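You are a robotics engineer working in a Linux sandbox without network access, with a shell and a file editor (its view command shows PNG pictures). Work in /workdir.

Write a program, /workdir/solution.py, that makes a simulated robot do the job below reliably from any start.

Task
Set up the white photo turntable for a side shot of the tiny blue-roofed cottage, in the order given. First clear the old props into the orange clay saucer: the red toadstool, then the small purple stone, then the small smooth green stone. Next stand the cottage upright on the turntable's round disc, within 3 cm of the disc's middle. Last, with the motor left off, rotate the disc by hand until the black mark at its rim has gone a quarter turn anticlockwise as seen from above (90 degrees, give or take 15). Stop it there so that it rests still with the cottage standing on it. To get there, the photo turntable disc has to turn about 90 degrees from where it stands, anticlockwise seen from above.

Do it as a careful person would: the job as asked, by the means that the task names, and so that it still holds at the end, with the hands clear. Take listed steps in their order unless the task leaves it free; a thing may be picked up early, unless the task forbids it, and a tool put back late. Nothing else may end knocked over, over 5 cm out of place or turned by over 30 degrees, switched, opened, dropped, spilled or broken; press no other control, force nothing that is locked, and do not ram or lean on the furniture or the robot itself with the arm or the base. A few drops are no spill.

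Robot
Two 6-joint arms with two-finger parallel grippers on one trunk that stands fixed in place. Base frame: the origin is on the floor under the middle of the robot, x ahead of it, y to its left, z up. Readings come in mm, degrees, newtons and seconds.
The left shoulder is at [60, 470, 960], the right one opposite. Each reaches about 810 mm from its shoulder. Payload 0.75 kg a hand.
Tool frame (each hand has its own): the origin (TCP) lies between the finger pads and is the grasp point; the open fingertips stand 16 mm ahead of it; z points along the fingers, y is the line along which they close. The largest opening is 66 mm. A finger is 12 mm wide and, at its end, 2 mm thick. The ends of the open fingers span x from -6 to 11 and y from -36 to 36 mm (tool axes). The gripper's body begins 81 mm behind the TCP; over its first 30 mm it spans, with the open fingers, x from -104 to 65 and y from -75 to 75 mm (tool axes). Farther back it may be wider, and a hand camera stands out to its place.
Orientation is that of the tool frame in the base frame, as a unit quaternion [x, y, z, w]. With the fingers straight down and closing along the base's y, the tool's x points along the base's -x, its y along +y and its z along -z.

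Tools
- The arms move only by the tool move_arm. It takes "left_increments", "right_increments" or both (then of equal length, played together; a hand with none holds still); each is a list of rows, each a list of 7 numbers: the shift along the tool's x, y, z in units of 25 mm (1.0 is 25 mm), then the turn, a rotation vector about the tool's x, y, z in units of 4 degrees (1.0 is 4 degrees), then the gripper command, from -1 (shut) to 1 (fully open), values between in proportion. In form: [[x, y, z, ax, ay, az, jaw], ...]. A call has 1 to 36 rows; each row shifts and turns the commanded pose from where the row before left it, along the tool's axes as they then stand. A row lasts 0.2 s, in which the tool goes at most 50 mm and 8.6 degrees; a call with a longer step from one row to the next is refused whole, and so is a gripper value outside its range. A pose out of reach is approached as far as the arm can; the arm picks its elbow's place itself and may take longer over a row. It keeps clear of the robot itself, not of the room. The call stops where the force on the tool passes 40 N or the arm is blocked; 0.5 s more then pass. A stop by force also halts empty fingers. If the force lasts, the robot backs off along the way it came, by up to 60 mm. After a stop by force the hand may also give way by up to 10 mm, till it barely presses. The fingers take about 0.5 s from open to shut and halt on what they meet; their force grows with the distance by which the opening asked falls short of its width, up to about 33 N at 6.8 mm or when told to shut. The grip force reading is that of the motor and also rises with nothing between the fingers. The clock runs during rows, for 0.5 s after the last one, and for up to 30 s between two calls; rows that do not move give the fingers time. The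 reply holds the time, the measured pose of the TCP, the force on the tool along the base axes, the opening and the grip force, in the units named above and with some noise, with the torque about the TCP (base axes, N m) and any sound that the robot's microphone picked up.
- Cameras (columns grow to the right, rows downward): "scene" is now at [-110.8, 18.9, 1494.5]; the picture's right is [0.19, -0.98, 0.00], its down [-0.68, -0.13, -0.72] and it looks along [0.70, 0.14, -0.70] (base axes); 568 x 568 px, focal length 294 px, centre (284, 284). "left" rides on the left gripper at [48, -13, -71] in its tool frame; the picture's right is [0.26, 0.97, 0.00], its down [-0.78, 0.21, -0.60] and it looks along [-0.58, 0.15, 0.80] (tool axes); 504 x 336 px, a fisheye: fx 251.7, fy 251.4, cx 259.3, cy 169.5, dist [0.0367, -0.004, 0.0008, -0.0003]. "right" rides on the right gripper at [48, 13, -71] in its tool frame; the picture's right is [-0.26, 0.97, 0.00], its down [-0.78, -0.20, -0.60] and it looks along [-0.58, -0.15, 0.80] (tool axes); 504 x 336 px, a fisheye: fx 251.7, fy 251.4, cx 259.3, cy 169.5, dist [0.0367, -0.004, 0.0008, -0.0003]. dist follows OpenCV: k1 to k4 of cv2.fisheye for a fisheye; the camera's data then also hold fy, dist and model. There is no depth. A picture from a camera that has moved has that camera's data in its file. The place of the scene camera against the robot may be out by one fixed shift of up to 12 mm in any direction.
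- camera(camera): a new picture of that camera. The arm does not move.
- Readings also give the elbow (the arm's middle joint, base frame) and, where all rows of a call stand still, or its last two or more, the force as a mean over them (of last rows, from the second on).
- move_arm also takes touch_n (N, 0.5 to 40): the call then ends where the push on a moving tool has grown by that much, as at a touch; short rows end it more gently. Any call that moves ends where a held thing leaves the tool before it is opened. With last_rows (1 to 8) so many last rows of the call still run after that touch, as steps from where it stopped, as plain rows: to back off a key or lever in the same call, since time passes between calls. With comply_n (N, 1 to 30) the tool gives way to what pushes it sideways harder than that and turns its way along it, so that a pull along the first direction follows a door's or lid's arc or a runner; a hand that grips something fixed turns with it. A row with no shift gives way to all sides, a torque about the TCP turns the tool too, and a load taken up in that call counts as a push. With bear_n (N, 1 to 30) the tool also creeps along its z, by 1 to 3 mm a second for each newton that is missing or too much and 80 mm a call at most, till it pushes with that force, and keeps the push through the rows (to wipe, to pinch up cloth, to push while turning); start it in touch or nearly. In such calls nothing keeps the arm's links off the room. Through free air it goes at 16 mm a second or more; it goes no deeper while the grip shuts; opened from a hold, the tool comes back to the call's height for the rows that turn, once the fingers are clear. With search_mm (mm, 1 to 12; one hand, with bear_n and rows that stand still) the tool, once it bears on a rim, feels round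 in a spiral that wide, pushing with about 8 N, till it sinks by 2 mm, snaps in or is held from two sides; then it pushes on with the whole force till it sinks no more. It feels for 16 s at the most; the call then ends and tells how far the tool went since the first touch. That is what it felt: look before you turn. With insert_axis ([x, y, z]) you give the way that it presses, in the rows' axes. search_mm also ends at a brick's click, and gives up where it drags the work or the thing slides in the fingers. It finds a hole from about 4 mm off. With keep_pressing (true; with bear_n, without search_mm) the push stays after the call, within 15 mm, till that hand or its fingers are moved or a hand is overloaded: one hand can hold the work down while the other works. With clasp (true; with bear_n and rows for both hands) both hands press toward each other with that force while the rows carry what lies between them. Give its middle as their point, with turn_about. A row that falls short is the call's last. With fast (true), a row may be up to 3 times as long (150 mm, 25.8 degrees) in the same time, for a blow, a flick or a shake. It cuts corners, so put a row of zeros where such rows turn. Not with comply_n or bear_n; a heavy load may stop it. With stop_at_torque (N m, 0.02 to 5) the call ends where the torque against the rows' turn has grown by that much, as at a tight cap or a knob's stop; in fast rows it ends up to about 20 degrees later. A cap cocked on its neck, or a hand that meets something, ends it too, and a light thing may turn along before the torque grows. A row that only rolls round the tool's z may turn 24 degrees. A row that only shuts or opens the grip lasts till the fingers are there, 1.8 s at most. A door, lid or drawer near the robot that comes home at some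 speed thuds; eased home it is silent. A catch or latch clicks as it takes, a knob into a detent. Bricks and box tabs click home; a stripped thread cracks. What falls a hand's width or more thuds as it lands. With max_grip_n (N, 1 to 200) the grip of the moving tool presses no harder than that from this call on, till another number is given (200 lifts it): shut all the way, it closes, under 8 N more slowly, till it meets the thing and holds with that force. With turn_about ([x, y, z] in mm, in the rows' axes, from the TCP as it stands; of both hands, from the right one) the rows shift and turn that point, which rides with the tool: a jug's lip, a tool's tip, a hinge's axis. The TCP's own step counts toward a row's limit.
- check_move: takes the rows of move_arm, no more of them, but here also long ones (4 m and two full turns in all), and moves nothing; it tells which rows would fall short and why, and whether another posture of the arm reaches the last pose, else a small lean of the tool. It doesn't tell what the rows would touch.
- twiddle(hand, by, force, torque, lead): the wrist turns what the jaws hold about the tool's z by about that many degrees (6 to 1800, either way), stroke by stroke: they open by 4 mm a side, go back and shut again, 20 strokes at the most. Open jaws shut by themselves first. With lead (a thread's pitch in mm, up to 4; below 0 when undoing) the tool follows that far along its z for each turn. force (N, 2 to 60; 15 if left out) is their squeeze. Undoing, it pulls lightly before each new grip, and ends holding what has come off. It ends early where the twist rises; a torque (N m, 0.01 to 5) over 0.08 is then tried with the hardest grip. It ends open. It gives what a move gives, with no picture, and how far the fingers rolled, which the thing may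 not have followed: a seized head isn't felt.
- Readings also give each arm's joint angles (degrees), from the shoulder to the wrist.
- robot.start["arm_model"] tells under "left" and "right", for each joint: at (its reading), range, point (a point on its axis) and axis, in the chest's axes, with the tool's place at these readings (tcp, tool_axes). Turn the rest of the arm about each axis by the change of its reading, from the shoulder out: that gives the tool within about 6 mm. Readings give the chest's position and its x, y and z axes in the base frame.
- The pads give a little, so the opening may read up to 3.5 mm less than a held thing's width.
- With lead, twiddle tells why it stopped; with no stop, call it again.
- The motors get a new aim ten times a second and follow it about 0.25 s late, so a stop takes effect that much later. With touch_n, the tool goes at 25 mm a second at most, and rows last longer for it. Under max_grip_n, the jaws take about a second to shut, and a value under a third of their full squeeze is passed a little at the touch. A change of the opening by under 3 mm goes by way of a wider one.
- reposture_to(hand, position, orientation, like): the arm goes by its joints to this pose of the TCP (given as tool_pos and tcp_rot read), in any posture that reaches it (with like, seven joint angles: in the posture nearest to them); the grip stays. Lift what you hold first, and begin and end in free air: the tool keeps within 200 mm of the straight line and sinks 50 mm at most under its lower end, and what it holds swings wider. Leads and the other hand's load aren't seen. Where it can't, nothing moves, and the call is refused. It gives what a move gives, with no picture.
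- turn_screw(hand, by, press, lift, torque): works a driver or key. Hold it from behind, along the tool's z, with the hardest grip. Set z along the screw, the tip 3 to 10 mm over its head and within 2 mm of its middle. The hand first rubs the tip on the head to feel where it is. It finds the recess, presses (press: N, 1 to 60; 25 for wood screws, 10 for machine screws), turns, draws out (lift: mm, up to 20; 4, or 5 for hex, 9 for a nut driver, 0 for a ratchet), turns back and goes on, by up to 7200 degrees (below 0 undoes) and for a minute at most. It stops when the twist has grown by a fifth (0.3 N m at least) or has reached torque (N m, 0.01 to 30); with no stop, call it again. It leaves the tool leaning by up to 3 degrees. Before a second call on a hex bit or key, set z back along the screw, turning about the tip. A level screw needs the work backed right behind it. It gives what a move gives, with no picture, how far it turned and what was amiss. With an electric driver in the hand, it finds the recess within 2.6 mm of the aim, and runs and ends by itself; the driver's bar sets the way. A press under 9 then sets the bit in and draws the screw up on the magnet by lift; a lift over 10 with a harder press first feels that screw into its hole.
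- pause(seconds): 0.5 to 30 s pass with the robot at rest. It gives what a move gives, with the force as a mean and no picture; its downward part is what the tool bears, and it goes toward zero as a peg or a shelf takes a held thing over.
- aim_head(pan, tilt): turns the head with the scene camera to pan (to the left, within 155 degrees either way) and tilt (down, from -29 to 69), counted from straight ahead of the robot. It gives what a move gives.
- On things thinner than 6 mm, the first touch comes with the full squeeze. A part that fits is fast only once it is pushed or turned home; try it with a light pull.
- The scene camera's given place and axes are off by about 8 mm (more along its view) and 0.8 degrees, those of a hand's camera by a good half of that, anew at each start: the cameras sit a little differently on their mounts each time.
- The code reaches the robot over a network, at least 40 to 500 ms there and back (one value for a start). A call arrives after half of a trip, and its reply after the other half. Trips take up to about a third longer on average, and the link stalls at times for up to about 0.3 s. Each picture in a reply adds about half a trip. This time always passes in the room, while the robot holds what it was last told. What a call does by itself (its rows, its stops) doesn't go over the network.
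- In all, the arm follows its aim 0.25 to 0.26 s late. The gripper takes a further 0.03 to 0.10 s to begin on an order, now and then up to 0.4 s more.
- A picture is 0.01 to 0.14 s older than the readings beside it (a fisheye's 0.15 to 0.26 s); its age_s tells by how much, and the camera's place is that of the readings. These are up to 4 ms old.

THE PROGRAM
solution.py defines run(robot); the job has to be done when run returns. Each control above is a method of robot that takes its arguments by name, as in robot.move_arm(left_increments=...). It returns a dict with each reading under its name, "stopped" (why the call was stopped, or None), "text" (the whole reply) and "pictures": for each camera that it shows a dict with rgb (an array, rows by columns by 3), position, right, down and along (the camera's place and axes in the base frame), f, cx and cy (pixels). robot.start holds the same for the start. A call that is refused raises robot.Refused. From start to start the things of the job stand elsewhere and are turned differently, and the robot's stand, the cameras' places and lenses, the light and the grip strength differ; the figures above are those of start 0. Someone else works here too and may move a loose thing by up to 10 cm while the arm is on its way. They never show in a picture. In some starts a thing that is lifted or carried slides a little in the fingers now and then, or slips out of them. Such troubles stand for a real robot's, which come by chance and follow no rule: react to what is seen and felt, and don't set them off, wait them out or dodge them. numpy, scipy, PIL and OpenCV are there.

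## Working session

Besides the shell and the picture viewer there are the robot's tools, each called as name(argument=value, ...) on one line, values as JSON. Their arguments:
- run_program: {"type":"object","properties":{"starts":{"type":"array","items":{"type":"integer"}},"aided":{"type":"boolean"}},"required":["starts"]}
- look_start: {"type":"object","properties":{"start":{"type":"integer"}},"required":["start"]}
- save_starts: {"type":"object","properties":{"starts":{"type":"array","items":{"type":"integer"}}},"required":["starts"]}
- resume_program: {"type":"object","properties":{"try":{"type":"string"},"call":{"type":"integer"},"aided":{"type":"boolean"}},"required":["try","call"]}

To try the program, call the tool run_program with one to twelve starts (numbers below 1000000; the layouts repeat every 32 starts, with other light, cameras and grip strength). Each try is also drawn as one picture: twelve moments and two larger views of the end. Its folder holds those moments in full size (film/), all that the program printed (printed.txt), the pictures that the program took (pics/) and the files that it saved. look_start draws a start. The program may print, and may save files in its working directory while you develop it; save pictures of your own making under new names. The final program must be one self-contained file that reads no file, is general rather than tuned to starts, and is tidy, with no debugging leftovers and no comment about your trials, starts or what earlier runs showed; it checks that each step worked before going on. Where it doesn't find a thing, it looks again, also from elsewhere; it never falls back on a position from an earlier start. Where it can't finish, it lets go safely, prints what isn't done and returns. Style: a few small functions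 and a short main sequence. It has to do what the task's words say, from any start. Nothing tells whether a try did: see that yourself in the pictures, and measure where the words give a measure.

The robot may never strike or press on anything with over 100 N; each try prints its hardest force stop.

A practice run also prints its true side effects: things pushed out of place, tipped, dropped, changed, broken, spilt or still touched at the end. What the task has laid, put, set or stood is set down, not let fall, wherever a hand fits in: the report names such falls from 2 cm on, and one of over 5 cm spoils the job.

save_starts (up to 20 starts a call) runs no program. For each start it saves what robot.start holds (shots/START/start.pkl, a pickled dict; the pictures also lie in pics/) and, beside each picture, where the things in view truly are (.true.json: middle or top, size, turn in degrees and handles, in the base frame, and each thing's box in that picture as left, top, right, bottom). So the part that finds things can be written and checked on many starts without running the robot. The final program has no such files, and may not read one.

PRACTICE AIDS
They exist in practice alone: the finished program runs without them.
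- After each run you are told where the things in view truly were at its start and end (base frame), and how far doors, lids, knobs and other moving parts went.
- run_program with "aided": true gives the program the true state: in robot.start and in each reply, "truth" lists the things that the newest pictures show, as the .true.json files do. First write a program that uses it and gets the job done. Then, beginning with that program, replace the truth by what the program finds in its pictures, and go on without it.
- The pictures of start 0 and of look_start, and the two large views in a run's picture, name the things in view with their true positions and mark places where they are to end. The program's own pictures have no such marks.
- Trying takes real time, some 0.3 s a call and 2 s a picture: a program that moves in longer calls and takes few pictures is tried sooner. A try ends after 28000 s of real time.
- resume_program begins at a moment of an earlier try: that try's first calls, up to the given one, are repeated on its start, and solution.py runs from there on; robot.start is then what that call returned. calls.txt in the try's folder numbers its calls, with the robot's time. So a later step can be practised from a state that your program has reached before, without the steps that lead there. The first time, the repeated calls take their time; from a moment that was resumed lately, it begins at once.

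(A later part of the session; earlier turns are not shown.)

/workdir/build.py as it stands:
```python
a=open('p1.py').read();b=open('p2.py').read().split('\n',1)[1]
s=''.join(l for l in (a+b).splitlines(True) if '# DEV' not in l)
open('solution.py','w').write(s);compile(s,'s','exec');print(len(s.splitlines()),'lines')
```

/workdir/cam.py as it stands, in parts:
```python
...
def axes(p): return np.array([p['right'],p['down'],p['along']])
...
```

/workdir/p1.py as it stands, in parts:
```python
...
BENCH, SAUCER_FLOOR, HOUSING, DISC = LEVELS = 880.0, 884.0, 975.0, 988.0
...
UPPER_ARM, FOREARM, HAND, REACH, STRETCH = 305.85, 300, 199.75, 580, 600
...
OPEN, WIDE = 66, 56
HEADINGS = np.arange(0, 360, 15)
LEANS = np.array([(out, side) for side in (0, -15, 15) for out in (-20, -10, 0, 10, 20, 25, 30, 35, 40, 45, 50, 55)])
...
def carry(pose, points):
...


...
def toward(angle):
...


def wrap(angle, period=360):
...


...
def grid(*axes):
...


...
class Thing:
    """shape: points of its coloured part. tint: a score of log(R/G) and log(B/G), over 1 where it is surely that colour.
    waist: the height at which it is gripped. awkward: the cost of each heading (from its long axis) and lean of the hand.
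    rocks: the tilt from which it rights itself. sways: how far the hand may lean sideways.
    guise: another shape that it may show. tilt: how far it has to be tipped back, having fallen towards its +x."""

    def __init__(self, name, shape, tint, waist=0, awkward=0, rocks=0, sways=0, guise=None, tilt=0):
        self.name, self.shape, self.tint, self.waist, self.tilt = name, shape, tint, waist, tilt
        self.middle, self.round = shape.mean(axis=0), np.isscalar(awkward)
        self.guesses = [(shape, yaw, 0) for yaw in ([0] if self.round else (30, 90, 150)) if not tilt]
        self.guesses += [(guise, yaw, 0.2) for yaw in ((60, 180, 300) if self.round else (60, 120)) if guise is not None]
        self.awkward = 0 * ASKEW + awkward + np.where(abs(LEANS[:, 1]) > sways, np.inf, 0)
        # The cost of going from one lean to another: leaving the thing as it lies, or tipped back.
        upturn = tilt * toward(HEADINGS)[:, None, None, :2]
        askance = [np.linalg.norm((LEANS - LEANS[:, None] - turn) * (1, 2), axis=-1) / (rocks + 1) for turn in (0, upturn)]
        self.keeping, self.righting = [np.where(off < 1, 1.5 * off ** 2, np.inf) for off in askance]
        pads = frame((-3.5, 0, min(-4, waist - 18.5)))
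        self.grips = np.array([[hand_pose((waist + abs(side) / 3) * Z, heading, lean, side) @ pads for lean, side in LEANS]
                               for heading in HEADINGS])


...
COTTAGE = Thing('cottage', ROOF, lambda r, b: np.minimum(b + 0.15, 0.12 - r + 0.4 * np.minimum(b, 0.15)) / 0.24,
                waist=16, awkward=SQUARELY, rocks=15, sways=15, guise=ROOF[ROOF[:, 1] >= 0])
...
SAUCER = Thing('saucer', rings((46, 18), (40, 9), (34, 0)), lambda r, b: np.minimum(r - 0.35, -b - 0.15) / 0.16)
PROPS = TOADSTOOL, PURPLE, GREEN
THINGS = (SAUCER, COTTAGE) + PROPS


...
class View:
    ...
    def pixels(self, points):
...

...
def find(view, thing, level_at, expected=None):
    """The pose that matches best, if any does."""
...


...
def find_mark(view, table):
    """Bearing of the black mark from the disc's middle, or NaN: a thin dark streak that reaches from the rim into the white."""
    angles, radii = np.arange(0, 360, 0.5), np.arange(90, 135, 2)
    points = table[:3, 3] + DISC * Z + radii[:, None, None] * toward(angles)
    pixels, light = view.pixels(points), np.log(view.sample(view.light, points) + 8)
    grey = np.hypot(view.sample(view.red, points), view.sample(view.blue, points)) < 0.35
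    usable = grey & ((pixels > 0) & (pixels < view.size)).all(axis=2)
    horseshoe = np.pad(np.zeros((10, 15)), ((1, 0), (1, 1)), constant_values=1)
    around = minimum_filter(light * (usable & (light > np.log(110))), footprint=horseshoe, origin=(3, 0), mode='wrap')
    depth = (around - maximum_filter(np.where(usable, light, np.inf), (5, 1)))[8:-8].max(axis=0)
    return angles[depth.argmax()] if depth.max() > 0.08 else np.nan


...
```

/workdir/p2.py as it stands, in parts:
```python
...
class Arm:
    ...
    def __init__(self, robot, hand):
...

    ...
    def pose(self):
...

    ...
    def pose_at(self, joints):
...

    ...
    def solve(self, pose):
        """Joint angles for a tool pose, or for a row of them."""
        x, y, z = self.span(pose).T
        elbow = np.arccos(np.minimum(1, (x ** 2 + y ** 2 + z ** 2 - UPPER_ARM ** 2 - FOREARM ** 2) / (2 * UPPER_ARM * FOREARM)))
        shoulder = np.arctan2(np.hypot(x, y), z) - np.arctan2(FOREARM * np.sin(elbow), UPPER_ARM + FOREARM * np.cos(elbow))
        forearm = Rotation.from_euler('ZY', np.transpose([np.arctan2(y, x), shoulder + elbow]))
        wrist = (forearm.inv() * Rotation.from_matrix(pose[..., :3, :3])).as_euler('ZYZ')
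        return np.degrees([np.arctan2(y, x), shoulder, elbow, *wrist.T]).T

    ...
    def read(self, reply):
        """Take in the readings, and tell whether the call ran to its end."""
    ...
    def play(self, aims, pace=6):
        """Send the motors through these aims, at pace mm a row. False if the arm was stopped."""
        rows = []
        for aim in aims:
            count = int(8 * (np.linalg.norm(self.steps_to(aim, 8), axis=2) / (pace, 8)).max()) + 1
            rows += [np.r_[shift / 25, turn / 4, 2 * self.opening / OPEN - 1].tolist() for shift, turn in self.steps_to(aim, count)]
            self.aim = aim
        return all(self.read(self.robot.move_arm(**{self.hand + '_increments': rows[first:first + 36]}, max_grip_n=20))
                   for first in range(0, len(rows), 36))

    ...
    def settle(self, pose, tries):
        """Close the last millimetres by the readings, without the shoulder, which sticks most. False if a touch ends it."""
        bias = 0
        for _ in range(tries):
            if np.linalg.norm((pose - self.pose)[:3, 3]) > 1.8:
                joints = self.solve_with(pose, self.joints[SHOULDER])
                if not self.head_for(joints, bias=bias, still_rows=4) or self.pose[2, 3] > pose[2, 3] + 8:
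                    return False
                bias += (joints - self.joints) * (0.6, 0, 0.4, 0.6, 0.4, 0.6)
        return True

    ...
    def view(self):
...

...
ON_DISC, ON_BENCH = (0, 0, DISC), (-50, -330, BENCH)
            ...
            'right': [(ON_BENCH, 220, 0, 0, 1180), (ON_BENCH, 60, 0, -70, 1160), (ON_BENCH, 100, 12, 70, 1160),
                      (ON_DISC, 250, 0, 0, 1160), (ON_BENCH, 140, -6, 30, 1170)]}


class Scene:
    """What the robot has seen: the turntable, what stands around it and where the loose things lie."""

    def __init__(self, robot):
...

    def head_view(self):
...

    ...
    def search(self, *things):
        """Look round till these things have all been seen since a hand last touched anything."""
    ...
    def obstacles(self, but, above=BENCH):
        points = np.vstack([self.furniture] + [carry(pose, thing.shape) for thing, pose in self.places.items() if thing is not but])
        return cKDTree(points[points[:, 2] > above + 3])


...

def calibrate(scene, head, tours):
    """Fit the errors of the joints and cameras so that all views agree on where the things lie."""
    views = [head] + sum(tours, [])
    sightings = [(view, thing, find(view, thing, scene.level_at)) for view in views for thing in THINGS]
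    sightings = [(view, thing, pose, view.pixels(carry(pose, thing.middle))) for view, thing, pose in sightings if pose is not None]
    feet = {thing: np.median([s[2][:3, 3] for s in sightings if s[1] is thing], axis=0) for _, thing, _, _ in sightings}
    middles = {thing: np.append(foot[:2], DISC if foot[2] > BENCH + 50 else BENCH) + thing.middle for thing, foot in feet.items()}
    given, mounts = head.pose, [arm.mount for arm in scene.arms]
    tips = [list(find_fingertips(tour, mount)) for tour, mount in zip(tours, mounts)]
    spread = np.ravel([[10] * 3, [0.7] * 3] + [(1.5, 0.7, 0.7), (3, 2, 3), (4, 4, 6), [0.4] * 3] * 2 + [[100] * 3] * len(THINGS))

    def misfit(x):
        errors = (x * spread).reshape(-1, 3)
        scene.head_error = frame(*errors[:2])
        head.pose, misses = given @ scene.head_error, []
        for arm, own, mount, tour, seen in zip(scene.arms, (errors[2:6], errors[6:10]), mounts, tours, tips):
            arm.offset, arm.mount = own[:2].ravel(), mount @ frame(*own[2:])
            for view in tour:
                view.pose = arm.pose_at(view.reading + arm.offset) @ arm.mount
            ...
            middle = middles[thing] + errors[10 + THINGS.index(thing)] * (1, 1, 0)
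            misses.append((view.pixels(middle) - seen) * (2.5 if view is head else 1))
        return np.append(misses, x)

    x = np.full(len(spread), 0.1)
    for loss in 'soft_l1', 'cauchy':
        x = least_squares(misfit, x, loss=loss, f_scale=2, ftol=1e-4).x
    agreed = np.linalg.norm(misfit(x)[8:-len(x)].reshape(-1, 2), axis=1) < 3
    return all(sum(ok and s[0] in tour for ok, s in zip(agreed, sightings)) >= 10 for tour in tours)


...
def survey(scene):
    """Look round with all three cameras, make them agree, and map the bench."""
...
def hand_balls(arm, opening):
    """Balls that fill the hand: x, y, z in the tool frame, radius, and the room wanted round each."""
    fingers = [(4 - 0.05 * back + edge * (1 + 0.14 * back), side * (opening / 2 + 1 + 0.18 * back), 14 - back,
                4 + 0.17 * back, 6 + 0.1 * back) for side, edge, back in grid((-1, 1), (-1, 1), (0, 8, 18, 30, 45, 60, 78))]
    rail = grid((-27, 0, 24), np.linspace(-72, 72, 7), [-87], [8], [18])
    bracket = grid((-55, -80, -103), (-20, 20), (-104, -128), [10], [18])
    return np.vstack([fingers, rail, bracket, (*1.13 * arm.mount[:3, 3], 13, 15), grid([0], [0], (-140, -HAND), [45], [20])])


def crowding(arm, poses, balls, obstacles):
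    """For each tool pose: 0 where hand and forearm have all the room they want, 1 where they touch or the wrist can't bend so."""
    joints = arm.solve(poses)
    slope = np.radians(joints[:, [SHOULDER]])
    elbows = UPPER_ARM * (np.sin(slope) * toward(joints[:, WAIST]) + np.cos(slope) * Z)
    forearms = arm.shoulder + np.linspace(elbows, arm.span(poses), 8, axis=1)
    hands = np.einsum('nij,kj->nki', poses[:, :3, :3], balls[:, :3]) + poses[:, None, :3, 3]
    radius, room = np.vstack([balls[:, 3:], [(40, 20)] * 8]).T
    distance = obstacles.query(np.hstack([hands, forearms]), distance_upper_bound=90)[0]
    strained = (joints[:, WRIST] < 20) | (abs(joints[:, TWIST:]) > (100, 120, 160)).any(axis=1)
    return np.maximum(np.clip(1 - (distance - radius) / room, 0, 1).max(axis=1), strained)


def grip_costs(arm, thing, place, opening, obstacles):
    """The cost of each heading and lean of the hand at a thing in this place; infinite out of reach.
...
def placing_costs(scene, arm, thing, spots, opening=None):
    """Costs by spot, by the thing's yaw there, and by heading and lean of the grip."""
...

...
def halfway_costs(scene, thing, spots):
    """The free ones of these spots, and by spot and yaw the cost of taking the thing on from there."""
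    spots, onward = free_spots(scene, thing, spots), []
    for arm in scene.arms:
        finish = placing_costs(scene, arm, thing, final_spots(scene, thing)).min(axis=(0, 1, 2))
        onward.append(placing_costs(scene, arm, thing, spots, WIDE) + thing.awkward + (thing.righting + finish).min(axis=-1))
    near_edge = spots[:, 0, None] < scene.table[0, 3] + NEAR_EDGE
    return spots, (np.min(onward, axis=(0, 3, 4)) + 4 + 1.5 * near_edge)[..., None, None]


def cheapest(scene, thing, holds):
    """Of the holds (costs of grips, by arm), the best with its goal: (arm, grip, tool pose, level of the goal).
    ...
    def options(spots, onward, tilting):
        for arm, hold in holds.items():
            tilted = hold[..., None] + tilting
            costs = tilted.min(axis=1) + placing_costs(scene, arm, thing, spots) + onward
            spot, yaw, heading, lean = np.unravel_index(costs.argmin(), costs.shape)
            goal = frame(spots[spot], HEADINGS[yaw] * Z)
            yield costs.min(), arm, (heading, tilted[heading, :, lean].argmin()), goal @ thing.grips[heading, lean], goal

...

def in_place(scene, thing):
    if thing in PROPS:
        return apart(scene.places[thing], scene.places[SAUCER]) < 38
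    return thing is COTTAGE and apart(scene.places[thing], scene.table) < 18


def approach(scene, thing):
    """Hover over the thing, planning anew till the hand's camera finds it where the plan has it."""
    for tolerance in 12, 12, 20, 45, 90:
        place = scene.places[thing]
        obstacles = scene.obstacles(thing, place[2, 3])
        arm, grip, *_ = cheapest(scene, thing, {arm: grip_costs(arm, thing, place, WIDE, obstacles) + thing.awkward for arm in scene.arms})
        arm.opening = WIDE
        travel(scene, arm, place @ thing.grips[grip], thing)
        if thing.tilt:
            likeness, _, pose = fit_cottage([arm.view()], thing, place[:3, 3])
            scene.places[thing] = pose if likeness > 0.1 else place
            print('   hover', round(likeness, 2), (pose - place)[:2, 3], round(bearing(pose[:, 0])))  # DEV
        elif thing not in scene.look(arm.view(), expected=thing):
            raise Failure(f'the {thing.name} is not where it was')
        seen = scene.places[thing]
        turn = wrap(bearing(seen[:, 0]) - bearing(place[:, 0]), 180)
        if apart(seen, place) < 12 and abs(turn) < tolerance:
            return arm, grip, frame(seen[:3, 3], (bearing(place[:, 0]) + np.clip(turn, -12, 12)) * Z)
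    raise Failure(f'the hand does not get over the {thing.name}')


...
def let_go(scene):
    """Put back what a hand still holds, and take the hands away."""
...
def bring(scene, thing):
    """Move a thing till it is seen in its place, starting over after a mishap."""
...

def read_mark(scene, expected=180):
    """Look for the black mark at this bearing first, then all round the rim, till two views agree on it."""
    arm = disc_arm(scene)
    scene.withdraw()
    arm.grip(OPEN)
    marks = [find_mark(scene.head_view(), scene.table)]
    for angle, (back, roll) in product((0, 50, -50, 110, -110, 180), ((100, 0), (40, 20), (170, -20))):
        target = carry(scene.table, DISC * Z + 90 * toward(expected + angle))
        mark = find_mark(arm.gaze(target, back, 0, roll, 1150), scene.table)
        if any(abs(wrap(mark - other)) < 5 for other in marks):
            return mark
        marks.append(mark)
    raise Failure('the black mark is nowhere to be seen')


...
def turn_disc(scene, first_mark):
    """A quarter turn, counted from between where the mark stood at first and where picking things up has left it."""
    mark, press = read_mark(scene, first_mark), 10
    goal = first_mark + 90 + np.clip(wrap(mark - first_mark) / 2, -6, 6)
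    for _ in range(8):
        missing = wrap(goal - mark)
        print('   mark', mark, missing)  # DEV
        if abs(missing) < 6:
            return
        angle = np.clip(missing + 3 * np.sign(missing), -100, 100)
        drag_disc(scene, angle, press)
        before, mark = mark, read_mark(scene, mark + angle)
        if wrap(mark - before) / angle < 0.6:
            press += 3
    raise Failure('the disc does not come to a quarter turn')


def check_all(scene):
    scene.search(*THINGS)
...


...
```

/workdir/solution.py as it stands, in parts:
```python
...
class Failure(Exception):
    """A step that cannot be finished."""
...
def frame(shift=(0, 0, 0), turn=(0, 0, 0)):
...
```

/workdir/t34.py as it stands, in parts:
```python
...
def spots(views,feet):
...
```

```bash
cd /workdir && python - <<'E'
def sub(f,pairs):
    s=open(f).read()
    for a,b in pairs:
        assert s.count(a)==1,(s.count(a),a)
        s=s.replace(a,b)
    open(f,'w').write(s)
s=open('p1.py').read()
doc=s[s.index('    """shape: points of its'):s.index('    def __init__(self, name')]
sub('p1.py',[
(doc,'''    """A loose thing of the job.

    shape: points of its coloured part. guise: another shape that it may show.
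    tint: a score of log(R/G) and log(B/G), over 1 where it is surely that colour.
    waist: the height at which it is gripped. sways: how far the hand may lean sideways there.
    awkward: the cost of each heading (from its long axis) and lean of the hand.
    rocks: the tilt from which it rights itself. tilt: how far it has to be tipped back, having fallen towards its +x.
    """

'''),
('''        self.guesses += [(guise, yaw, 0.2) for yaw in ((60, 180, 300) if self.round else (60, 120)) if guise is not None]
''','''        if guise is not None:
            self.guesses += [(guise, yaw, 0.2) for yaw in ((60, 180, 300) if self.round else (60, 120))]
'''),
('''        upturn = tilt * toward(HEADINGS)[:, None, None, :2]
        askance = [np.linalg.norm((LEANS - LEANS[:, None] - turn) * (1, 2), axis=-1) / (rocks + 1) for turn in (0, upturn)]
''','''        change, upturn = LEANS - LEANS[:, None], tilt * toward(HEADINGS)[:, None, None, :2]
        askance = [np.linalg.norm((change - turn) * (1, 2), axis=-1) / (rocks + 1) for turn in (0, upturn)]
'''),
('''lean, side) @ pads for lean, side in LEANS]
                               for heading in HEADINGS])''','''lean, side) @ pads
                                for lean, side in LEANS] for heading in HEADINGS])'''),
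('''or NaN: a thin dark streak that reaches from the rim into the white."""''','''or NaN: a thin dark streak from the rim into the white."""'''),
('''THINGS = (SAUCER, COTTAGE) + PROPS
''','''THINGS, ORDER = (SAUCER, COTTAGE, *PROPS), (*PROPS, COTTAGE)
'''),
])
s=open('p2.py').read()
tail=s[s.index('def check_all'):]
calib=s[s.index('def calibrate'):s.index('    given, mounts = head.pose')]
sub('p2.py',[
('''        elbow = np.arccos(np.minimum(1, (x ** 2 + y ** 2 + z ** 2 - UPPER_ARM ** 2 - FOREARM ** 2) / (2 * UPPER_ARM * FOREARM)))
        shoulder = np.arctan2(np.hypot(x, y), z) - np.arctan2(FOREARM * np.sin(elbow), UPPER_ARM + FOREARM * np.cos(elbow))
''','''        cosine = (x ** 2 + y ** 2 + z ** 2 - UPPER_ARM ** 2 - FOREARM ** 2) / (2 * UPPER_ARM * FOREARM)
        elbow = np.arccos(np.minimum(1, cosine))
        shoulder = np.arctan2(np.hypot(x, y), z) - np.arctan2(np.sin(elbow), UPPER_ARM / FOREARM + np.cos(elbow))
'''),
('''        rows = []
        for aim in aims:''','''        rows, jaw = [], 2 * self.opening / OPEN - 1
        for aim in aims:'''),
('turn / 4, 2 * self.opening / OPEN - 1].tolist()','turn / 4, jaw].tolist()'),
('''"""Close the last millimetres by the readings, without the shoulder, which sticks most. False if a touch ends it."""''',
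 '''"""Close the last millimetres by the readings, leaving the stiff shoulder alone. False if a touch ends it."""'''),
('''        points = np.vstack([self.furniture] + [carry(pose, thing.shape) for thing, pose in self.places.items() if thing is not but])
''','''        loose = [carry(pose, thing.shape) for thing, pose in self.places.items() if thing is not but]
        points = np.vstack([self.furniture, *loose])
'''),
(calib,'''def sight_things(scene, views):
    """Every (view, thing, pixel of its middle) that the views give, and roughly where each thing's middle is."""
    sightings, middles = [], {}
    for thing in THINGS:
        poses = {view: pose for view in views if (pose := find(view, thing, scene.level_at)) is not None}
        sightings += [(view, thing, view.pixels(carry(pose, thing.middle))) for view, pose in poses.items()]
        if poses:
            x, y, z = np.median([pose[:3, 3] for pose in poses.values()], axis=0)
            middles[thing] = thing.middle + (x, y, DISC if z > BENCH + 50 else BENCH)
    return sightings, middles


def calibrate(scene, head, tours):
    """Fit the errors of the joints and cameras so that all views agree on where the things lie. True if they do."""
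    sightings, middles = sight_things(scene, [head] + sum(tours, []))
'''),
('''    spread = np.ravel([[10] * 3, [0.7] * 3] + [(1.5, 0.7, 0.7), (3, 2, 3), (4, 4, 6), [0.4] * 3] * 2 + [[100] * 3] * len(THINGS))
''','''    spread = np.ravel(HEAD_SPREAD + 2 * ARM_SPREAD + len(THINGS) * [(100, 100, 100)])
'''),
('''(ON_BENCH, 140, -6, 30, 1170)]}
''','''(ON_BENCH, 140, -6, 30, 1170)]}
# How far readings may be off: the head camera's place and axes; an arm's joints, and its camera's place and axes.
HEAD_SPREAD = [(10, 10, 10), (0.7, 0.7, 0.7)]
ARM_SPREAD = [(1.5, 0.7, 0.7), (3, 2, 3), (4, 4, 6), (0.4, 0.4, 0.4)]
'''),
('''                4 + 0.17 * back, 6 + 0.1 * back) for side, edge, back in grid(''','''                4 + 0.17 * back, 6 + 0.1 * back)
               for side, edge, back in grid('''),
('''    return np.vstack([fingers, rail, bracket, (*1.13 * arm.mount[:3, 3], 13, 15), grid([0], [0], (-140, -HAND), [45], [20])])
''','''    camera, wrist = (*1.13 * arm.mount[:3, 3], 13, 15), grid([0], [0], (-140, -HAND), [45], [20])
    return np.vstack([fingers, rail, bracket, camera, wrist])
'''),
('''"""For each tool pose: 0 where hand and forearm have all the room they want, 1 where they touch or the wrist can't bend so."""''',
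 '''"""For each tool pose: 0 where hand and forearm have room enough, 1 where they touch or the wrist is strained."""'''),
('''        onward.append(placing_costs(scene, arm, thing, spots, WIDE) + thing.awkward + (thing.righting + finish).min(axis=-1))
''','''        taking = placing_costs(scene, arm, thing, spots, WIDE) + thing.awkward
        onward.append(taking + (thing.righting + finish).min(axis=-1))
'''),
('''        arm, grip, *_ = cheapest(scene, thing, {arm: grip_costs(arm, thing, place, WIDE, obstacles) + thing.awkward for arm in scene.arms})
''','''        holds = {arm: grip_costs(arm, thing, place, WIDE, obstacles) + thing.awkward for arm in scene.arms}
        arm, grip, *_ = cheapest(scene, thing, holds)
'''),
('def in_place(scene, thing):','def in_place(scene, thing, slack=0):'),
('scene.places[SAUCER]) < 38\n','scene.places[SAUCER]) < 38 + slack\n'),
('scene.table) < 18\n','scene.table) < 18 + slack\n'),
('np.clip(wrap(mark - first_mark) / 2, -6, 6)','np.clip(wrap(mark - first_mark, 90) / 2, -5, 5)'),
('''def read_mark(scene, expected=180):
    """Look for the black mark at this bearing first, then all round the rim, till two views agree on it."""''',
'''def read_mark(scene, first_look=180):
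    """Look for the black mark with the head, then with a hand all round the rim, till two views agree on it."""'''),
('''    marks = [find_mark(scene.head_view(), scene.table)]
''','''    marks = [find_mark(scene.head_view(), scene.table)]
    start = np.nan_to_num(marks[0], nan=first_look)
'''),
('toward(expected + angle)','toward(start + angle)'),
(tail,'''def check_all(scene, first_mark):
    """Look at everything once more, and mend what has come undone."""
    scene.search(*THINGS)
    for thing in ORDER:
        if not in_place(scene, thing, slack=8):
            print(f'Trying again: the {thing.name} has left its place')
            bring(scene, thing)
            turn_disc(scene, first_mark)


def run(robot):
    scene = Scene(robot)
    undone = [f'placing the {thing.name}' for thing in ORDER] + ['turning the disc', 'the last check']
    try:
        survey(scene)
        first_mark = read_mark(scene)
        for thing in ORDER:
            bring(scene, thing)
            undone.pop(0)
        turn_disc(scene, first_mark)
        undone.pop(0)
        check_all(scene, first_mark)
    except Exception as failure:
        print(f'Not done: {", ".join(undone)}. Reason: {failure}')
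    with suppress(Failure, robot.Refused):
        let_go(scene)
'''),
])
E
sed -i 's/^def check_all(scene, first_mark):/# ---------------------------------------------------------------- the job\n\n&/' p2.py
python build.py; awk 'length>120' solution.py; python replay.py 019_start323 | head -12; (python t6.py 0 > n0.txt &  python t6.py 1 > n1.txt; wait); diff <(sed 's/ t[0-9]*$//' o0.txt o1.txt) <(sed 's/ t[0-9]*$//' n0.txt n1.txt) && echo same plans
```

```text
1013 lines
            yield costs.min(), arm, (heading, tilted[heading, :, lean].argmin()), goal @ thing.grips[heading, lean], goal
        poses = np.array([arm.pose_at(joints) for joints in np.linspace([arm.joints] + way[:-1], way, 12).reshape(-1, 6)])
table [432. 124.]
same plansTraceback (most recent call last):
  File "/workdir/replay.py", line 27, in <module>
    sc,V=load(r);row=[]
         ~~~~^^^
  File "/workdir/replay.py", line 17, in load
    print('agree',calibrate(sc,head,tours),[a.offset for a in sc.arms])
                  ~~~~~~~~~^^^^^^^^^^^^^^^
  File "/workdir/p2.py", line 322, in calibrate
    x = least_squares(misfit, x, loss=loss, f_scale=2, ftol=1e-4).x
        ~~~~~~~~~~~~~^^^^^^^^^^^^^^^^^^^^^^^^^^^^^^^^^^^^^^^^^^^^
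    return func(*args, **kwargs)
    vector_fun = VectorFunction(
        fun_wrapped,
    ...<6 lines>...
        workers=workers
    )
    self._update_fun()
    ~~~~~~~~~~~~~~~~^^
    self.f = self.fun_wrapped(xp_copy(self.x))
             ~~~~~~~~~~~~~~~~^^^^^^^^^^^^^^^^^
    return np.atleast_1d(self.fun(x))
                         ~~~~~~~~^^^
    return self.f(x, *self.args, **self.kwargs)
           ~~~~~~^^^^^^^^^^^^^^^^^^^^^^^^^^^^^^
  File "/workdir/p2.py", line 315, in misfit
    for view, thing, _, seen in sightings:
        ^^^^^^^^^^^^^^^^^^^^
ValueError: not enough values to unpack (expected 4, got 3)
```

```bash
cd /workdir && python - <<'E'
s=open('p2.py').read()
for a,b in [("for view, thing, _, seen in sightings:","for view, thing, seen in sightings:"),
("""            goal = frame(spots[spot], HEADINGS[yaw] * Z)
            yield costs.min(), arm, (heading, tilted[heading, :, lean].argmin()), goal @""","""            grip, goal = (heading, tilted[heading, :, lean].argmin()), frame(spots[spot], HEADINGS[yaw] * Z)
            yield costs.min(), arm, grip, goal @"""),
("""        poses = np.array([arm.pose_at(joints) for joints in np.linspace([arm.joints] + way[:-1], way, 12).reshape(-1, 6)])
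""","""        passed = np.linspace([arm.joints] + way[:-1], way, 12).reshape(-1, 6)
        poses = np.array([arm.pose_at(joints) for joints in passed])
"""),
("sum(ok and s[0] in tour for ok, s in zip(agreed, sightings))","sum(ok and view in tour for ok, (view, *_) in zip(agreed, sightings))")]:
    assert s.count(a)==1,a
    s=s.replace(a,b)
open('p2.py','w').write(s)
E
python build.py; awk 'length>120' solution.py; python replay.py 019_start323 019_start325; (python t6.py 0 > n0.txt &  python t6.py 1 > n1.txt; wait); diff <(sed 's/ t[0-9]*$//' o0.txt o1.txt) <(sed 's/ t[0-9]*$//' n0.txt n1.txt) && echo same plans; sed -n '/turning the disc$/,$p' solution.py
```

```text
1014 lines
table [432. 124.]
agree True [array([ 0.6, -0.1, -0.1, -1.9, -1.3, -1.1]), array([ 0.3,  0. ,  0.1, -0.4, -2.2, -0.1])]
table [448. 114.] [447.1 117. ] -1.0
saucer [ 362.1 -158.9  880. ]
cottage [ 462.9 -144.9  880. ]
red toadstool [471.4  86.1 988. ]
purple stone [398.6 172.5 988. ]
green stone [ 322.3 -255.8  880. ]
180.0
180.5
180.0
table [430. 226.]
agree True [array([ 0.9,  0.1,  0.2, -2.7, -0.5, -1.8]), array([-0.7,  0.1,  0.1,  1.5,  0.5,  1.9])]
table [440. 220.] [440. 218.] 0.0
saucer [320.7 -21.2 880. ]
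cottage [ 447.3 -169.   880. ]
red toadstool [384.1 191.1 988. ]
purple stone [383.3 239.1 988. ]
green stone [ 442.  -259.2  880. ]
180.5
180.0
180.0
same plans
# ---------------------------------------------------------------- turning the disc

def disc_arm(scene):
    return min(scene.arms, key=lambda arm: apart(frame(arm.shoulder), scene.table))


def read_mark(scene, first_look=180):
    """Look for the black mark with the head, then with a hand all round the rim, till two views agree on it."""
    arm = disc_arm(scene)
    scene.withdraw()
    arm.grip(OPEN)
    marks = [find_mark(scene.head_view(), scene.table)]
    start = np.nan_to_num(marks[0], nan=first_look)
    for angle, (back, roll) in product((0, 50, -50, 110, -110, 180), ((100, 0), (40, 20), (170, -20))):
        target = carry(scene.table, DISC * Z + 90 * toward(start + angle))
        mark = find_mark(arm.gaze(target, back, 0, roll, 1150), scene.table)
        if any(abs(wrap(mark - other)) < 5 for other in marks):
            return mark
        marks.append(mark)
    raise Failure('the black mark is nowhere to be seen')


def drag_disc(scene, angle, press):
    """Press the shut fingertips on the disc near its rim and draw them round its middle."""
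    arm, middle = disc_arm(scene), carry(scene.table, DISC * Z)
    heading = bearing(middle - arm.shoulder)
    arc = middle - 100 * toward(heading + np.linspace(-angle, angle, int(abs(angle) / 6) + 2) / 2)
    lean = np.interp(np.linalg.norm(arc[0] - arm.shoulder), (480, 580), (10, 30))
    poses = [hand_pose(point, heading, lean) @ frame((-6, 0, -16)) for point in arc]
    arm.opening = 0
    travel(scene, arm, poses[0], None)
    arm.lower(poses[0])
    lag = arm.lag(arm.joints) - arm.offset
    arm.play([arm.solve_with(frame(-press * Z) @ pose, arm.joints[SHOULDER]) + lag for pose in poses], pace=8)
    arm.lift()
    scene.fresh = set()


def turn_disc(scene, first_mark):
    """A quarter turn, counted from between where the mark stood at first and where picking things up has left it."""
    mark, press = read_mark(scene, first_mark), 10
    goal = first_mark + 90 + np.clip(wrap(mark - first_mark, 90) / 2, -5, 5)
    for _ in range(8):
        missing = wrap(goal - mark)
        if abs(missing) < 6:
            return
        angle = np.clip(missing + 3 * np.sign(missing), -100, 100)
        drag_disc(scene, angle, press)
        before, mark = mark, read_mark(scene, mark + angle)
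        if wrap(mark - before) / angle < 0.6:
            press += 3
    raise Failure('the disc does not come to a quarter turn')


# ---------------------------------------------------------------- the job

def check_all(scene, first_mark):
    """Look at everything once more, and mend what has come undone."""
    scene.search(*THINGS)
    for thing in ORDER:
        if not in_place(scene, thing, slack=8):
            print(f'Trying again: the {thing.name} has left its place')
            bring(scene, thing)
            turn_disc(scene, first_mark)


def run(robot):
    scene = Scene(robot)
    undone = [f'placing the {thing.name}' for thing in ORDER] + ['turning the disc', 'the last check']
    try:
        survey(scene)
        first_mark = read_mark(scene)
        for thing in ORDER:
            bring(scene, thing)
            undone.pop(0)
        turn_disc(scene, first_mark)
        undone.pop(0)
        check_all(scene, first_mark)
    except Exception as failure:
        print(f'Not done: {", ".join(undone)}. Reason: {failure}')
    with suppress(Failure, robot.Refused):
        let_go(scene)
```

```bash
cd /workdir && python - <<'E'
s=open('p2.py').read()
old=s[s.index('def turn_disc'):s.index("        print('   mark'")]
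for a,b in [(old,'''def quarter_on(first_mark, mark):
    """The mark's goal, counted from between where it stood at first and where picking things up has left it."""
    drift = np.nan_to_num(wrap(mark - first_mark))
    return mark - drift + np.clip(drift / 2, -5, 5) + 90


def turn_disc(scene, goal):
    """Turn the disc stroke by stroke till the mark is seen at its goal, pressing harder if the fingers skid."""
    mark, press = read_mark(scene), 10
    for _ in range(8):
        missing = wrap(goal - mark)
        if np.isnan(missing):
            raise Failure('the black mark is nowhere to be seen')
'''),
("""        marks.append(mark)
    raise Failure('the black mark is nowhere to be seen')""","""        marks.append(mark)
    return np.nan"""),
('"""Look for the black mark with the head, then with a hand all round the rim, till two views agree on it."""',
 '"""The mark\'s bearing once two views agree on it, or NaN. The head looks first, then a hand all round the rim."""'),
("def check_all(scene, first_mark):","def check_all(scene, goal):"),
("            turn_disc(scene, first_mark)\n","            turn_disc(scene, goal)\n"),
("        turn_disc(scene, first_mark)\n","        goal = quarter_on(first_mark, read_mark(scene))\n        turn_disc(scene, goal)\n"),
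("check_all(scene, first_mark)","check_all(scene, goal)")]:
    assert s.count(a)==1,a
    s=s.replace(a,b)
open('p2.py','w').write(s)
import random
random.seed(1)
print([32*random.randrange(100,30000)+k for k in (0,25,26,28,29,30,1,2,6,7,27,31)])
E
python build.py; awk 'length>120' solution.py; tail -62 solution.py
```

```text
[144064, 600057, 891802, 844444, 804093, 69374, 270657, 126818, 522694, 801127, 474523, 498399]
1022 lines
    poses = [hand_pose(point, heading, lean) @ frame((-6, 0, -16)) for point in arc]
    arm.opening = 0
    travel(scene, arm, poses[0], None)
    arm.lower(poses[0])
    lag = arm.lag(arm.joints) - arm.offset
    arm.play([arm.solve_with(frame(-press * Z) @ pose, arm.joints[SHOULDER]) + lag for pose in poses], pace=8)
    arm.lift()
    scene.fresh = set()


def quarter_on(first_mark, mark):
    """The mark's goal, counted from between where it stood at first and where picking things up has left it."""
    drift = np.nan_to_num(wrap(mark - first_mark))
    return mark - drift + np.clip(drift / 2, -5, 5) + 90


def turn_disc(scene, goal):
    """Turn the disc stroke by stroke till the mark is seen at its goal, pressing harder if the fingers skid."""
    mark, press = read_mark(scene), 10
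    for _ in range(8):
        missing = wrap(goal - mark)
        if np.isnan(missing):
            raise Failure('the black mark is nowhere to be seen')
        if abs(missing) < 6:
            return
        angle = np.clip(missing + 3 * np.sign(missing), -100, 100)
        drag_disc(scene, angle, press)
        before, mark = mark, read_mark(scene, mark + angle)
        if wrap(mark - before) / angle < 0.6:
            press += 3
    raise Failure('the disc does not come to a quarter turn')


# ---------------------------------------------------------------- the job

def check_all(scene, goal):
    """Look at everything once more, and mend what has come undone."""
    scene.search(*THINGS)
    for thing in ORDER:
        if not in_place(scene, thing, slack=8):
            print(f'Trying again: the {thing.name} has left its place')
            bring(scene, thing)
            turn_disc(scene, goal)


def run(robot):
    scene = Scene(robot)
    undone = [f'placing the {thing.name}' for thing in ORDER] + ['turning the disc', 'the last check']
    try:
        survey(scene)
        first_mark = read_mark(scene)
        for thing in ORDER:
            bring(scene, thing)
            undone.pop(0)
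        goal = quarter_on(first_mark, read_mark(scene))
        turn_disc(scene, goal)
        undone.pop(0)
        check_all(scene, goal)
    except Exception as failure:
        print(f'Not done: {", ".join(undone)}. Reason: {failure}')
    with suppress(Failure, robot.Refused):
        let_go(scene)
```

run_program(starts=[144064,600057,891802,844444,804093,69374,270657,126818,522694,801127,474523,498399], aided=false)

```text
start 144064: the program ran to its end; ended at 391 s after 257 calls; force stops 0; side effects: none; picture: runs/023_start144064/film.png
truly, at the start (base frame, mm): clay toadstool middle [464.0, 146.0, 1002.0], turned 28.0 degrees; clay saucer middle [370.0, -28.0, 889.0], turned -2.0 degrees; tumbled amethyst middle [491.0, 279.0, 997.0], turned -55.0 degrees; tumbled jade middle [385.0, -129.0, 889.0], turned 180.0 degrees; tiny cottage middle [470.0, -35.0, 898.0], turned -2.0 degrees; turntable disc top [490.0, 220.0, 988.0], turned -90.0 degrees; photo turntable disc middle [490.0, 220.0, 982.0], turned to 0.0 degrees (shut 0.0, open 360.0); photo turntable switch middle [327.0, 320.0, 932.0], turned to 0.0 degrees (shut 0.0, open 90.0); clip jar clip middle [374.0, -344.0, 1047.0], turned to 0.0 degrees (shut 0.0, open 150.0); clip jar lid middle [429.0, -344.0, 1052.0], turned to -0.0 degrees (shut 0.0, open 220.0); clip jar middle [430.0, -344.0, 962.0], turned -90.0 degrees; moss cushion middle [560.0, -250.0, 893.0]
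truly, at the end (base frame, mm): clay toadstool middle [386.0, -39.0, 898.0], turned 13.0 degrees; clay saucer middle [372.0, -30.0, 889.0], turned 0.0 degrees; tumbled amethyst middle [369.0, -9.0, 893.0], turned -79.0 degrees; tumbled jade middle [355.0, -34.0, 893.0], turned -142.0 degrees; tiny cottage middle [487.0, 213.0, 1006.0], turned 74.0 degrees; turntable disc top [490.0, 220.0, 988.0], turned 0.0 degrees; photo turntable disc middle [490.0, 220.0, 982.0], turned to 89.6 degrees (shut 0.0, open 360.0); clip jar clip middle [374.0, -504.0, 1047.0], turned to 0.0 degrees (shut 0.0, open 150.0); clip jar lid middle [429.0, -504.0, 1052.0], turned to -0.0 degrees (shut 0.0, open 220.0); twine reel crank middle [440.0, 680.0, 1045.0], turned to -0.0 degrees (shut 0.0, open 360.0); small spray bottle trigger middle [539.0, -564.0, 1060.0], turned to -0.0 degrees (shut 0.0, open 20.0); clip jar clip middle [374.0, -344.0, 1047.0], turned to 0.0 degrees (shut 0.0, open 150.0); clip jar lid middle [429.0, -344.0, 1052.0], turned to -0.0 degrees (shut 0.0, open 220.0); clip jar middle [430.0, -504.0, 962.0], turned -90.0 degrees; small spray bottle middle [570.0, -564.0, 992.0], turned 0.0 degrees; photo turntable switch middle [327.0, 320.0, 932.0], turned to 0.0 degrees (shut 0.0, open 90.0)
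truly, parts that move: photo turntable disc turns from 0 (shut) to 360 (open) degrees: 0 at the start, -0.2 to 89.8 on the way, 89.6 at the end; photo turntable switch turns from 0 (shut) to 90 (open) degrees: 0 at the start, 0 to 0 on the way, 0 at the end; clip jar clip turns from 0 (shut) to 150 (open) degrees: 0 at the start, 0 to 0 on the way, 0 at the end; clip jar lid turns from 0 (shut) to 220 (open) degrees: -0 at the start, -0 to -0 on the way, -0 at the end; twine reel crank turns from 0 (shut) to 360 (open) degrees: -0 at the start, -0 to -0 on the way, -0 at the end; clip jar lid turns from 0 (shut) to 220 (open) degrees: -0 at the start, -0 to -0 on the way, -0 at the end; small spray bottle trigger turns from 0 (shut) to 20 (open) degrees: -0 at the start, -0 to -0 on the way, -0 at the end; clip jar lid turns from 0 (shut) to 220 (open) degrees: -0 at the start, -0 to -0 on the way, -0 at the end

start 600057: the program ran to its end; ended at 409 s after 254 calls; force stops 0; side effects: none; picture: runs/023_start600057/film.png
truly, at the start (base frame, mm): clay toadstool middle [371.0, 151.0, 1002.0], turned 154.0 degrees; clay saucer middle [324.0, -138.0, 889.0], turned -36.0 degrees; tumbled amethyst middle [467.0, 143.0, 997.0], turned -2.0 degrees; tumbled jade middle [464.0, -163.0, 889.0], turned 79.0 degrees; tiny cottage middle [334.0, 1.0, 898.0], turned 103.0 degrees; turntable disc top [440.0, 220.0, 988.0], turned -90.0 degrees; photo turntable disc middle [440.0, 220.0, 982.0], turned to -0.0 degrees (shut 0.0, open 360.0); clip jar clip middle [324.0, -349.0, 1047.0], turned to 0.0 degrees (shut 0.0, open 150.0); clip jar lid middle [379.0, -349.0, 1052.0], turned to -0.0 degrees (shut 0.0, open 220.0); photo turntable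 switch middle [277.0, 320.0, 932.0], turned to 0.0 degrees (shut 0.0, open 90.0); clip jar middle [380.0, -349.0, 962.0], turned -90.0 degrees; moss cushion middle [510.0, -250.0, 893.0]; clip jar clip middle [324.0, -509.0, 1047.0], turned to 0.0 degrees (shut 0.0, open 150.0); clip jar lid middle [379.0, -509.0, 1052.0], turned to -0.0 degrees (shut 0.0, open 220.0); moss cushion middle [509.0, -350.0, 893.0]; pipettes drawer middle [389.0, -125.0, 736.0], slid to 0.0 (shut 0.0, open 270.0)
truly, at the end (base frame, mm): clay toadstool middle [326.0, -148.0, 898.0], turned -180.0 degrees; clay saucer middle [316.0, -136.0, 889.0], turned -37.0 degrees; tumbled amethyst middle [313.0, -116.0, 893.0], turned -75.0 degrees; tumbled jade middle [298.0, -137.0, 893.0], turned 19.0 degrees; tiny cottage middle [439.0, 220.0, 1006.0], turned -118.0 degrees; turntable disc top [440.0, 220.0, 988.0], turned 2.0 degrees; photo turntable disc middle [440.0, 220.0, 982.0], turned to 92.0 degrees (shut 0.0, open 360.0); clip jar clip middle [324.0, -509.0, 1047.0], turned to 0.0 degrees (shut 0.0, open 150.0); clip jar lid middle [379.0, -509.0, 1052.0], turned to -0.0 degrees (shut 0.0, open 220.0); twine reel crank middle [390.0, 680.0, 1045.0], turned to -0.0 degrees (shut 0.0, open 360.0); small spray bottle trigger middle [489.0, -569.0, 1060.0], turned to -0.0 degrees (shut 0.0, open 20.0); clip jar clip middle [324.0, -349.0, 1047.0], turned to 0.0 degrees (shut 0.0, open 150.0); clip jar lid middle [379.0, -349.0, 1052.0], turned to -0.0 degrees (shut 0.0, open 220.0); clip jar middle [380.0, -509.0, 962.0], turned -90.0 degrees; small spray bottle middle [520.0, -569.0, 992.0], turned 0.0 degrees; clip jar middle [380.0, -349.0, 962.0], turned -90.0 degrees
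truly, parts that move: photo turntable disc turns from 0 (shut) to 360 (open) degrees: -0 at the start, -0.4 to 92.5 on the way, 92 at the end; clip jar clip turns from 0 (shut) to 150 (open) degrees: 0 at the start, 0 to 0 on the way, 0 at the end; clip jar lid turns from 0 (shut) to 220 (open) degrees: -0 at the start, -0 to -0 on the way, -0 at the end; photo turntable switch turns from 0 (shut) to 90 (open) degrees: 0 at the start, 0 to 0 on the way, 0 at the end; clip jar clip turns from 0 (shut) to 150 (open) degrees: 0 at the start, 0 to 0 on the way, 0 at the end; clip jar lid turns from 0 (shut) to 220 (open) degrees: -0 at the start, -0 to -0 on the way, -0 at the end; pipettes drawer slides from 0 (shut) to 270 (open) mm: 0 at the start, 0 to 0 on the way, 0 at the end; twine reel crank turns from 0 (shut) to 360 (open) degrees: -0 at the start, -0 to -0 on the way, -0 at the end

start 891802: the program ran to its end; ended at 412 s after 246 calls; force stops 0; side effects: none; picture: runs/023_start891802/film.png
truly, at the start (base frame, mm): clay toadstool middle [365.0, 196.0, 1002.0], turned -36.0 degrees; clay saucer middle [331.0, -32.0, 889.0], turned 90.0 degrees; tumbled amethyst middle [496.0, 212.0, 997.0], turned 130.0 degrees; tumbled jade middle [461.0, -152.0, 889.0], turned -109.0 degrees; tiny cottage middle [454.0, -25.0, 898.0], turned 93.0 degrees; turntable disc top [440.0, 220.0, 988.0], turned -90.0 degrees; photo turntable disc middle [440.0, 220.0, 982.0], turned to -0.0 degrees (shut 0.0, open 360.0); clip jar clip middle [324.0, -466.0, 1047.0], turned to 0.0 degrees (shut 0.0, open 150.0); clip jar lid middle [379.0, -466.0, 1052.0], turned to -0.0 degrees (shut 0.0, open 220.0); clip jar clip middle [324.0, -306.0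, 1047.0], turned to 0.0 degrees (shut 0.0, open 150.0); clip jar lid middle [379.0, -306.0, 1052.0], turned to -0.0 degrees (shut 0.0, open 220.0); small spray bottle trigger middle [489.0, -526.0, 1060.0], turned to -0.0 degrees (shut 0.0, open 20.0); clip jar middle [380.0, -466.0, 962.0], turned -90.0 degrees; clip jar middle [380.0, -306.0, 962.0], turned -90.0 degrees; photo turntable switch middle [277.0, 320.0, 932.0], turned to 0.0 degrees (shut 0.0, open 90.0); small spray bottle middle [520.0, -526.0, 992.0], turned 0.0 degrees
truly, at the end (base frame, mm): clay toadstool middle [342.0, -43.0, 898.0], turned -36.0 degrees; clay saucer middle [325.0, -33.0, 889.0], turned 87.0 degrees; tumbled amethyst middle [317.0, -15.0, 893.0], turned 116.0 degrees; tumbled jade middle [310.0, -43.0, 893.0], turned -135.0 degrees; tiny cottage middle [441.0, 217.0, 1006.0], turned -180.0 degrees; turntable disc top [440.0, 220.0, 988.0], turned 2.0 degrees; photo turntable disc middle [440.0, 220.0, 982.0], turned to 92.4 degrees (shut 0.0, open 360.0); clip jar clip middle [324.0, -466.0, 1047.0], turned to 0.0 degrees (shut 0.0, open 150.0); twine reel crank middle [390.0, 680.0, 1045.0], turned to -0.0 degrees (shut 0.0, open 360.0); clip jar lid middle [379.0, -466.0, 1052.0], turned to -0.0 degrees (shut 0.0, open 220.0); small spray bottle trigger middle [489.0, -526.0, 1060.0], turned to -0.0 degrees (shut 0.0, open 20.0); clip jar middle [380.0, -466.0, 962.0], turned -90.0 degrees; clip jar clip middle [324.0, -306.0, 1047.0], turned to 0.0 degrees (shut 0.0, open 150.0); clip jar lid middle [379.0, -306.0, 1052.0], turned to -0.0 degrees (shut 0.0, open 220.0); small spray bottle middle [520.0, -526.0, 992.0], turned 0.0 degrees; photo turntable switch middle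 [277.0, 320.0, 932.0], turned to 0.0 degrees (shut 0.0, open 90.0)
truly, parts that move: photo turntable disc turns from 0 (shut) to 360 (open) degrees: -0 at the start, -2.2 to 93 on the way, 92.4 at the end; clip jar clip turns from 0 (shut) to 150 (open) degrees: 0 at the start, 0 to 0 on the way, 0 at the end; clip jar lid turns from 0 (shut) to 220 (open) degrees: -0 at the start, -0 to -0 on the way, -0 at the end; clip jar clip turns from 0 (shut) to 150 (open) degrees: 0 at the start, 0 to 0 on the way, 0 at the end; clip jar lid turns from 0 (shut) to 220 (open) degrees: -0 at the start, -0 to -0 on the way, -0 at the end; small spray bottle trigger turns from 0 (shut) to 20 (open) degrees: -0 at the start, -0 to -0 on the way, -0 at the end; photo turntable switch turns from 0 (shut) to 90 (open) degrees: 0 at the start, 0 to 0 on the way, 0 at the end; twine reel crank turns from 0 (shut) to 360 (open) degrees: -0 at the start, -0 to -0 on the way, -0 at the end

start 844444: the program ran to its end; ended at 446 s after 271 calls; force stops 0; side effects: none; picture: runs/023_start844444/film.png
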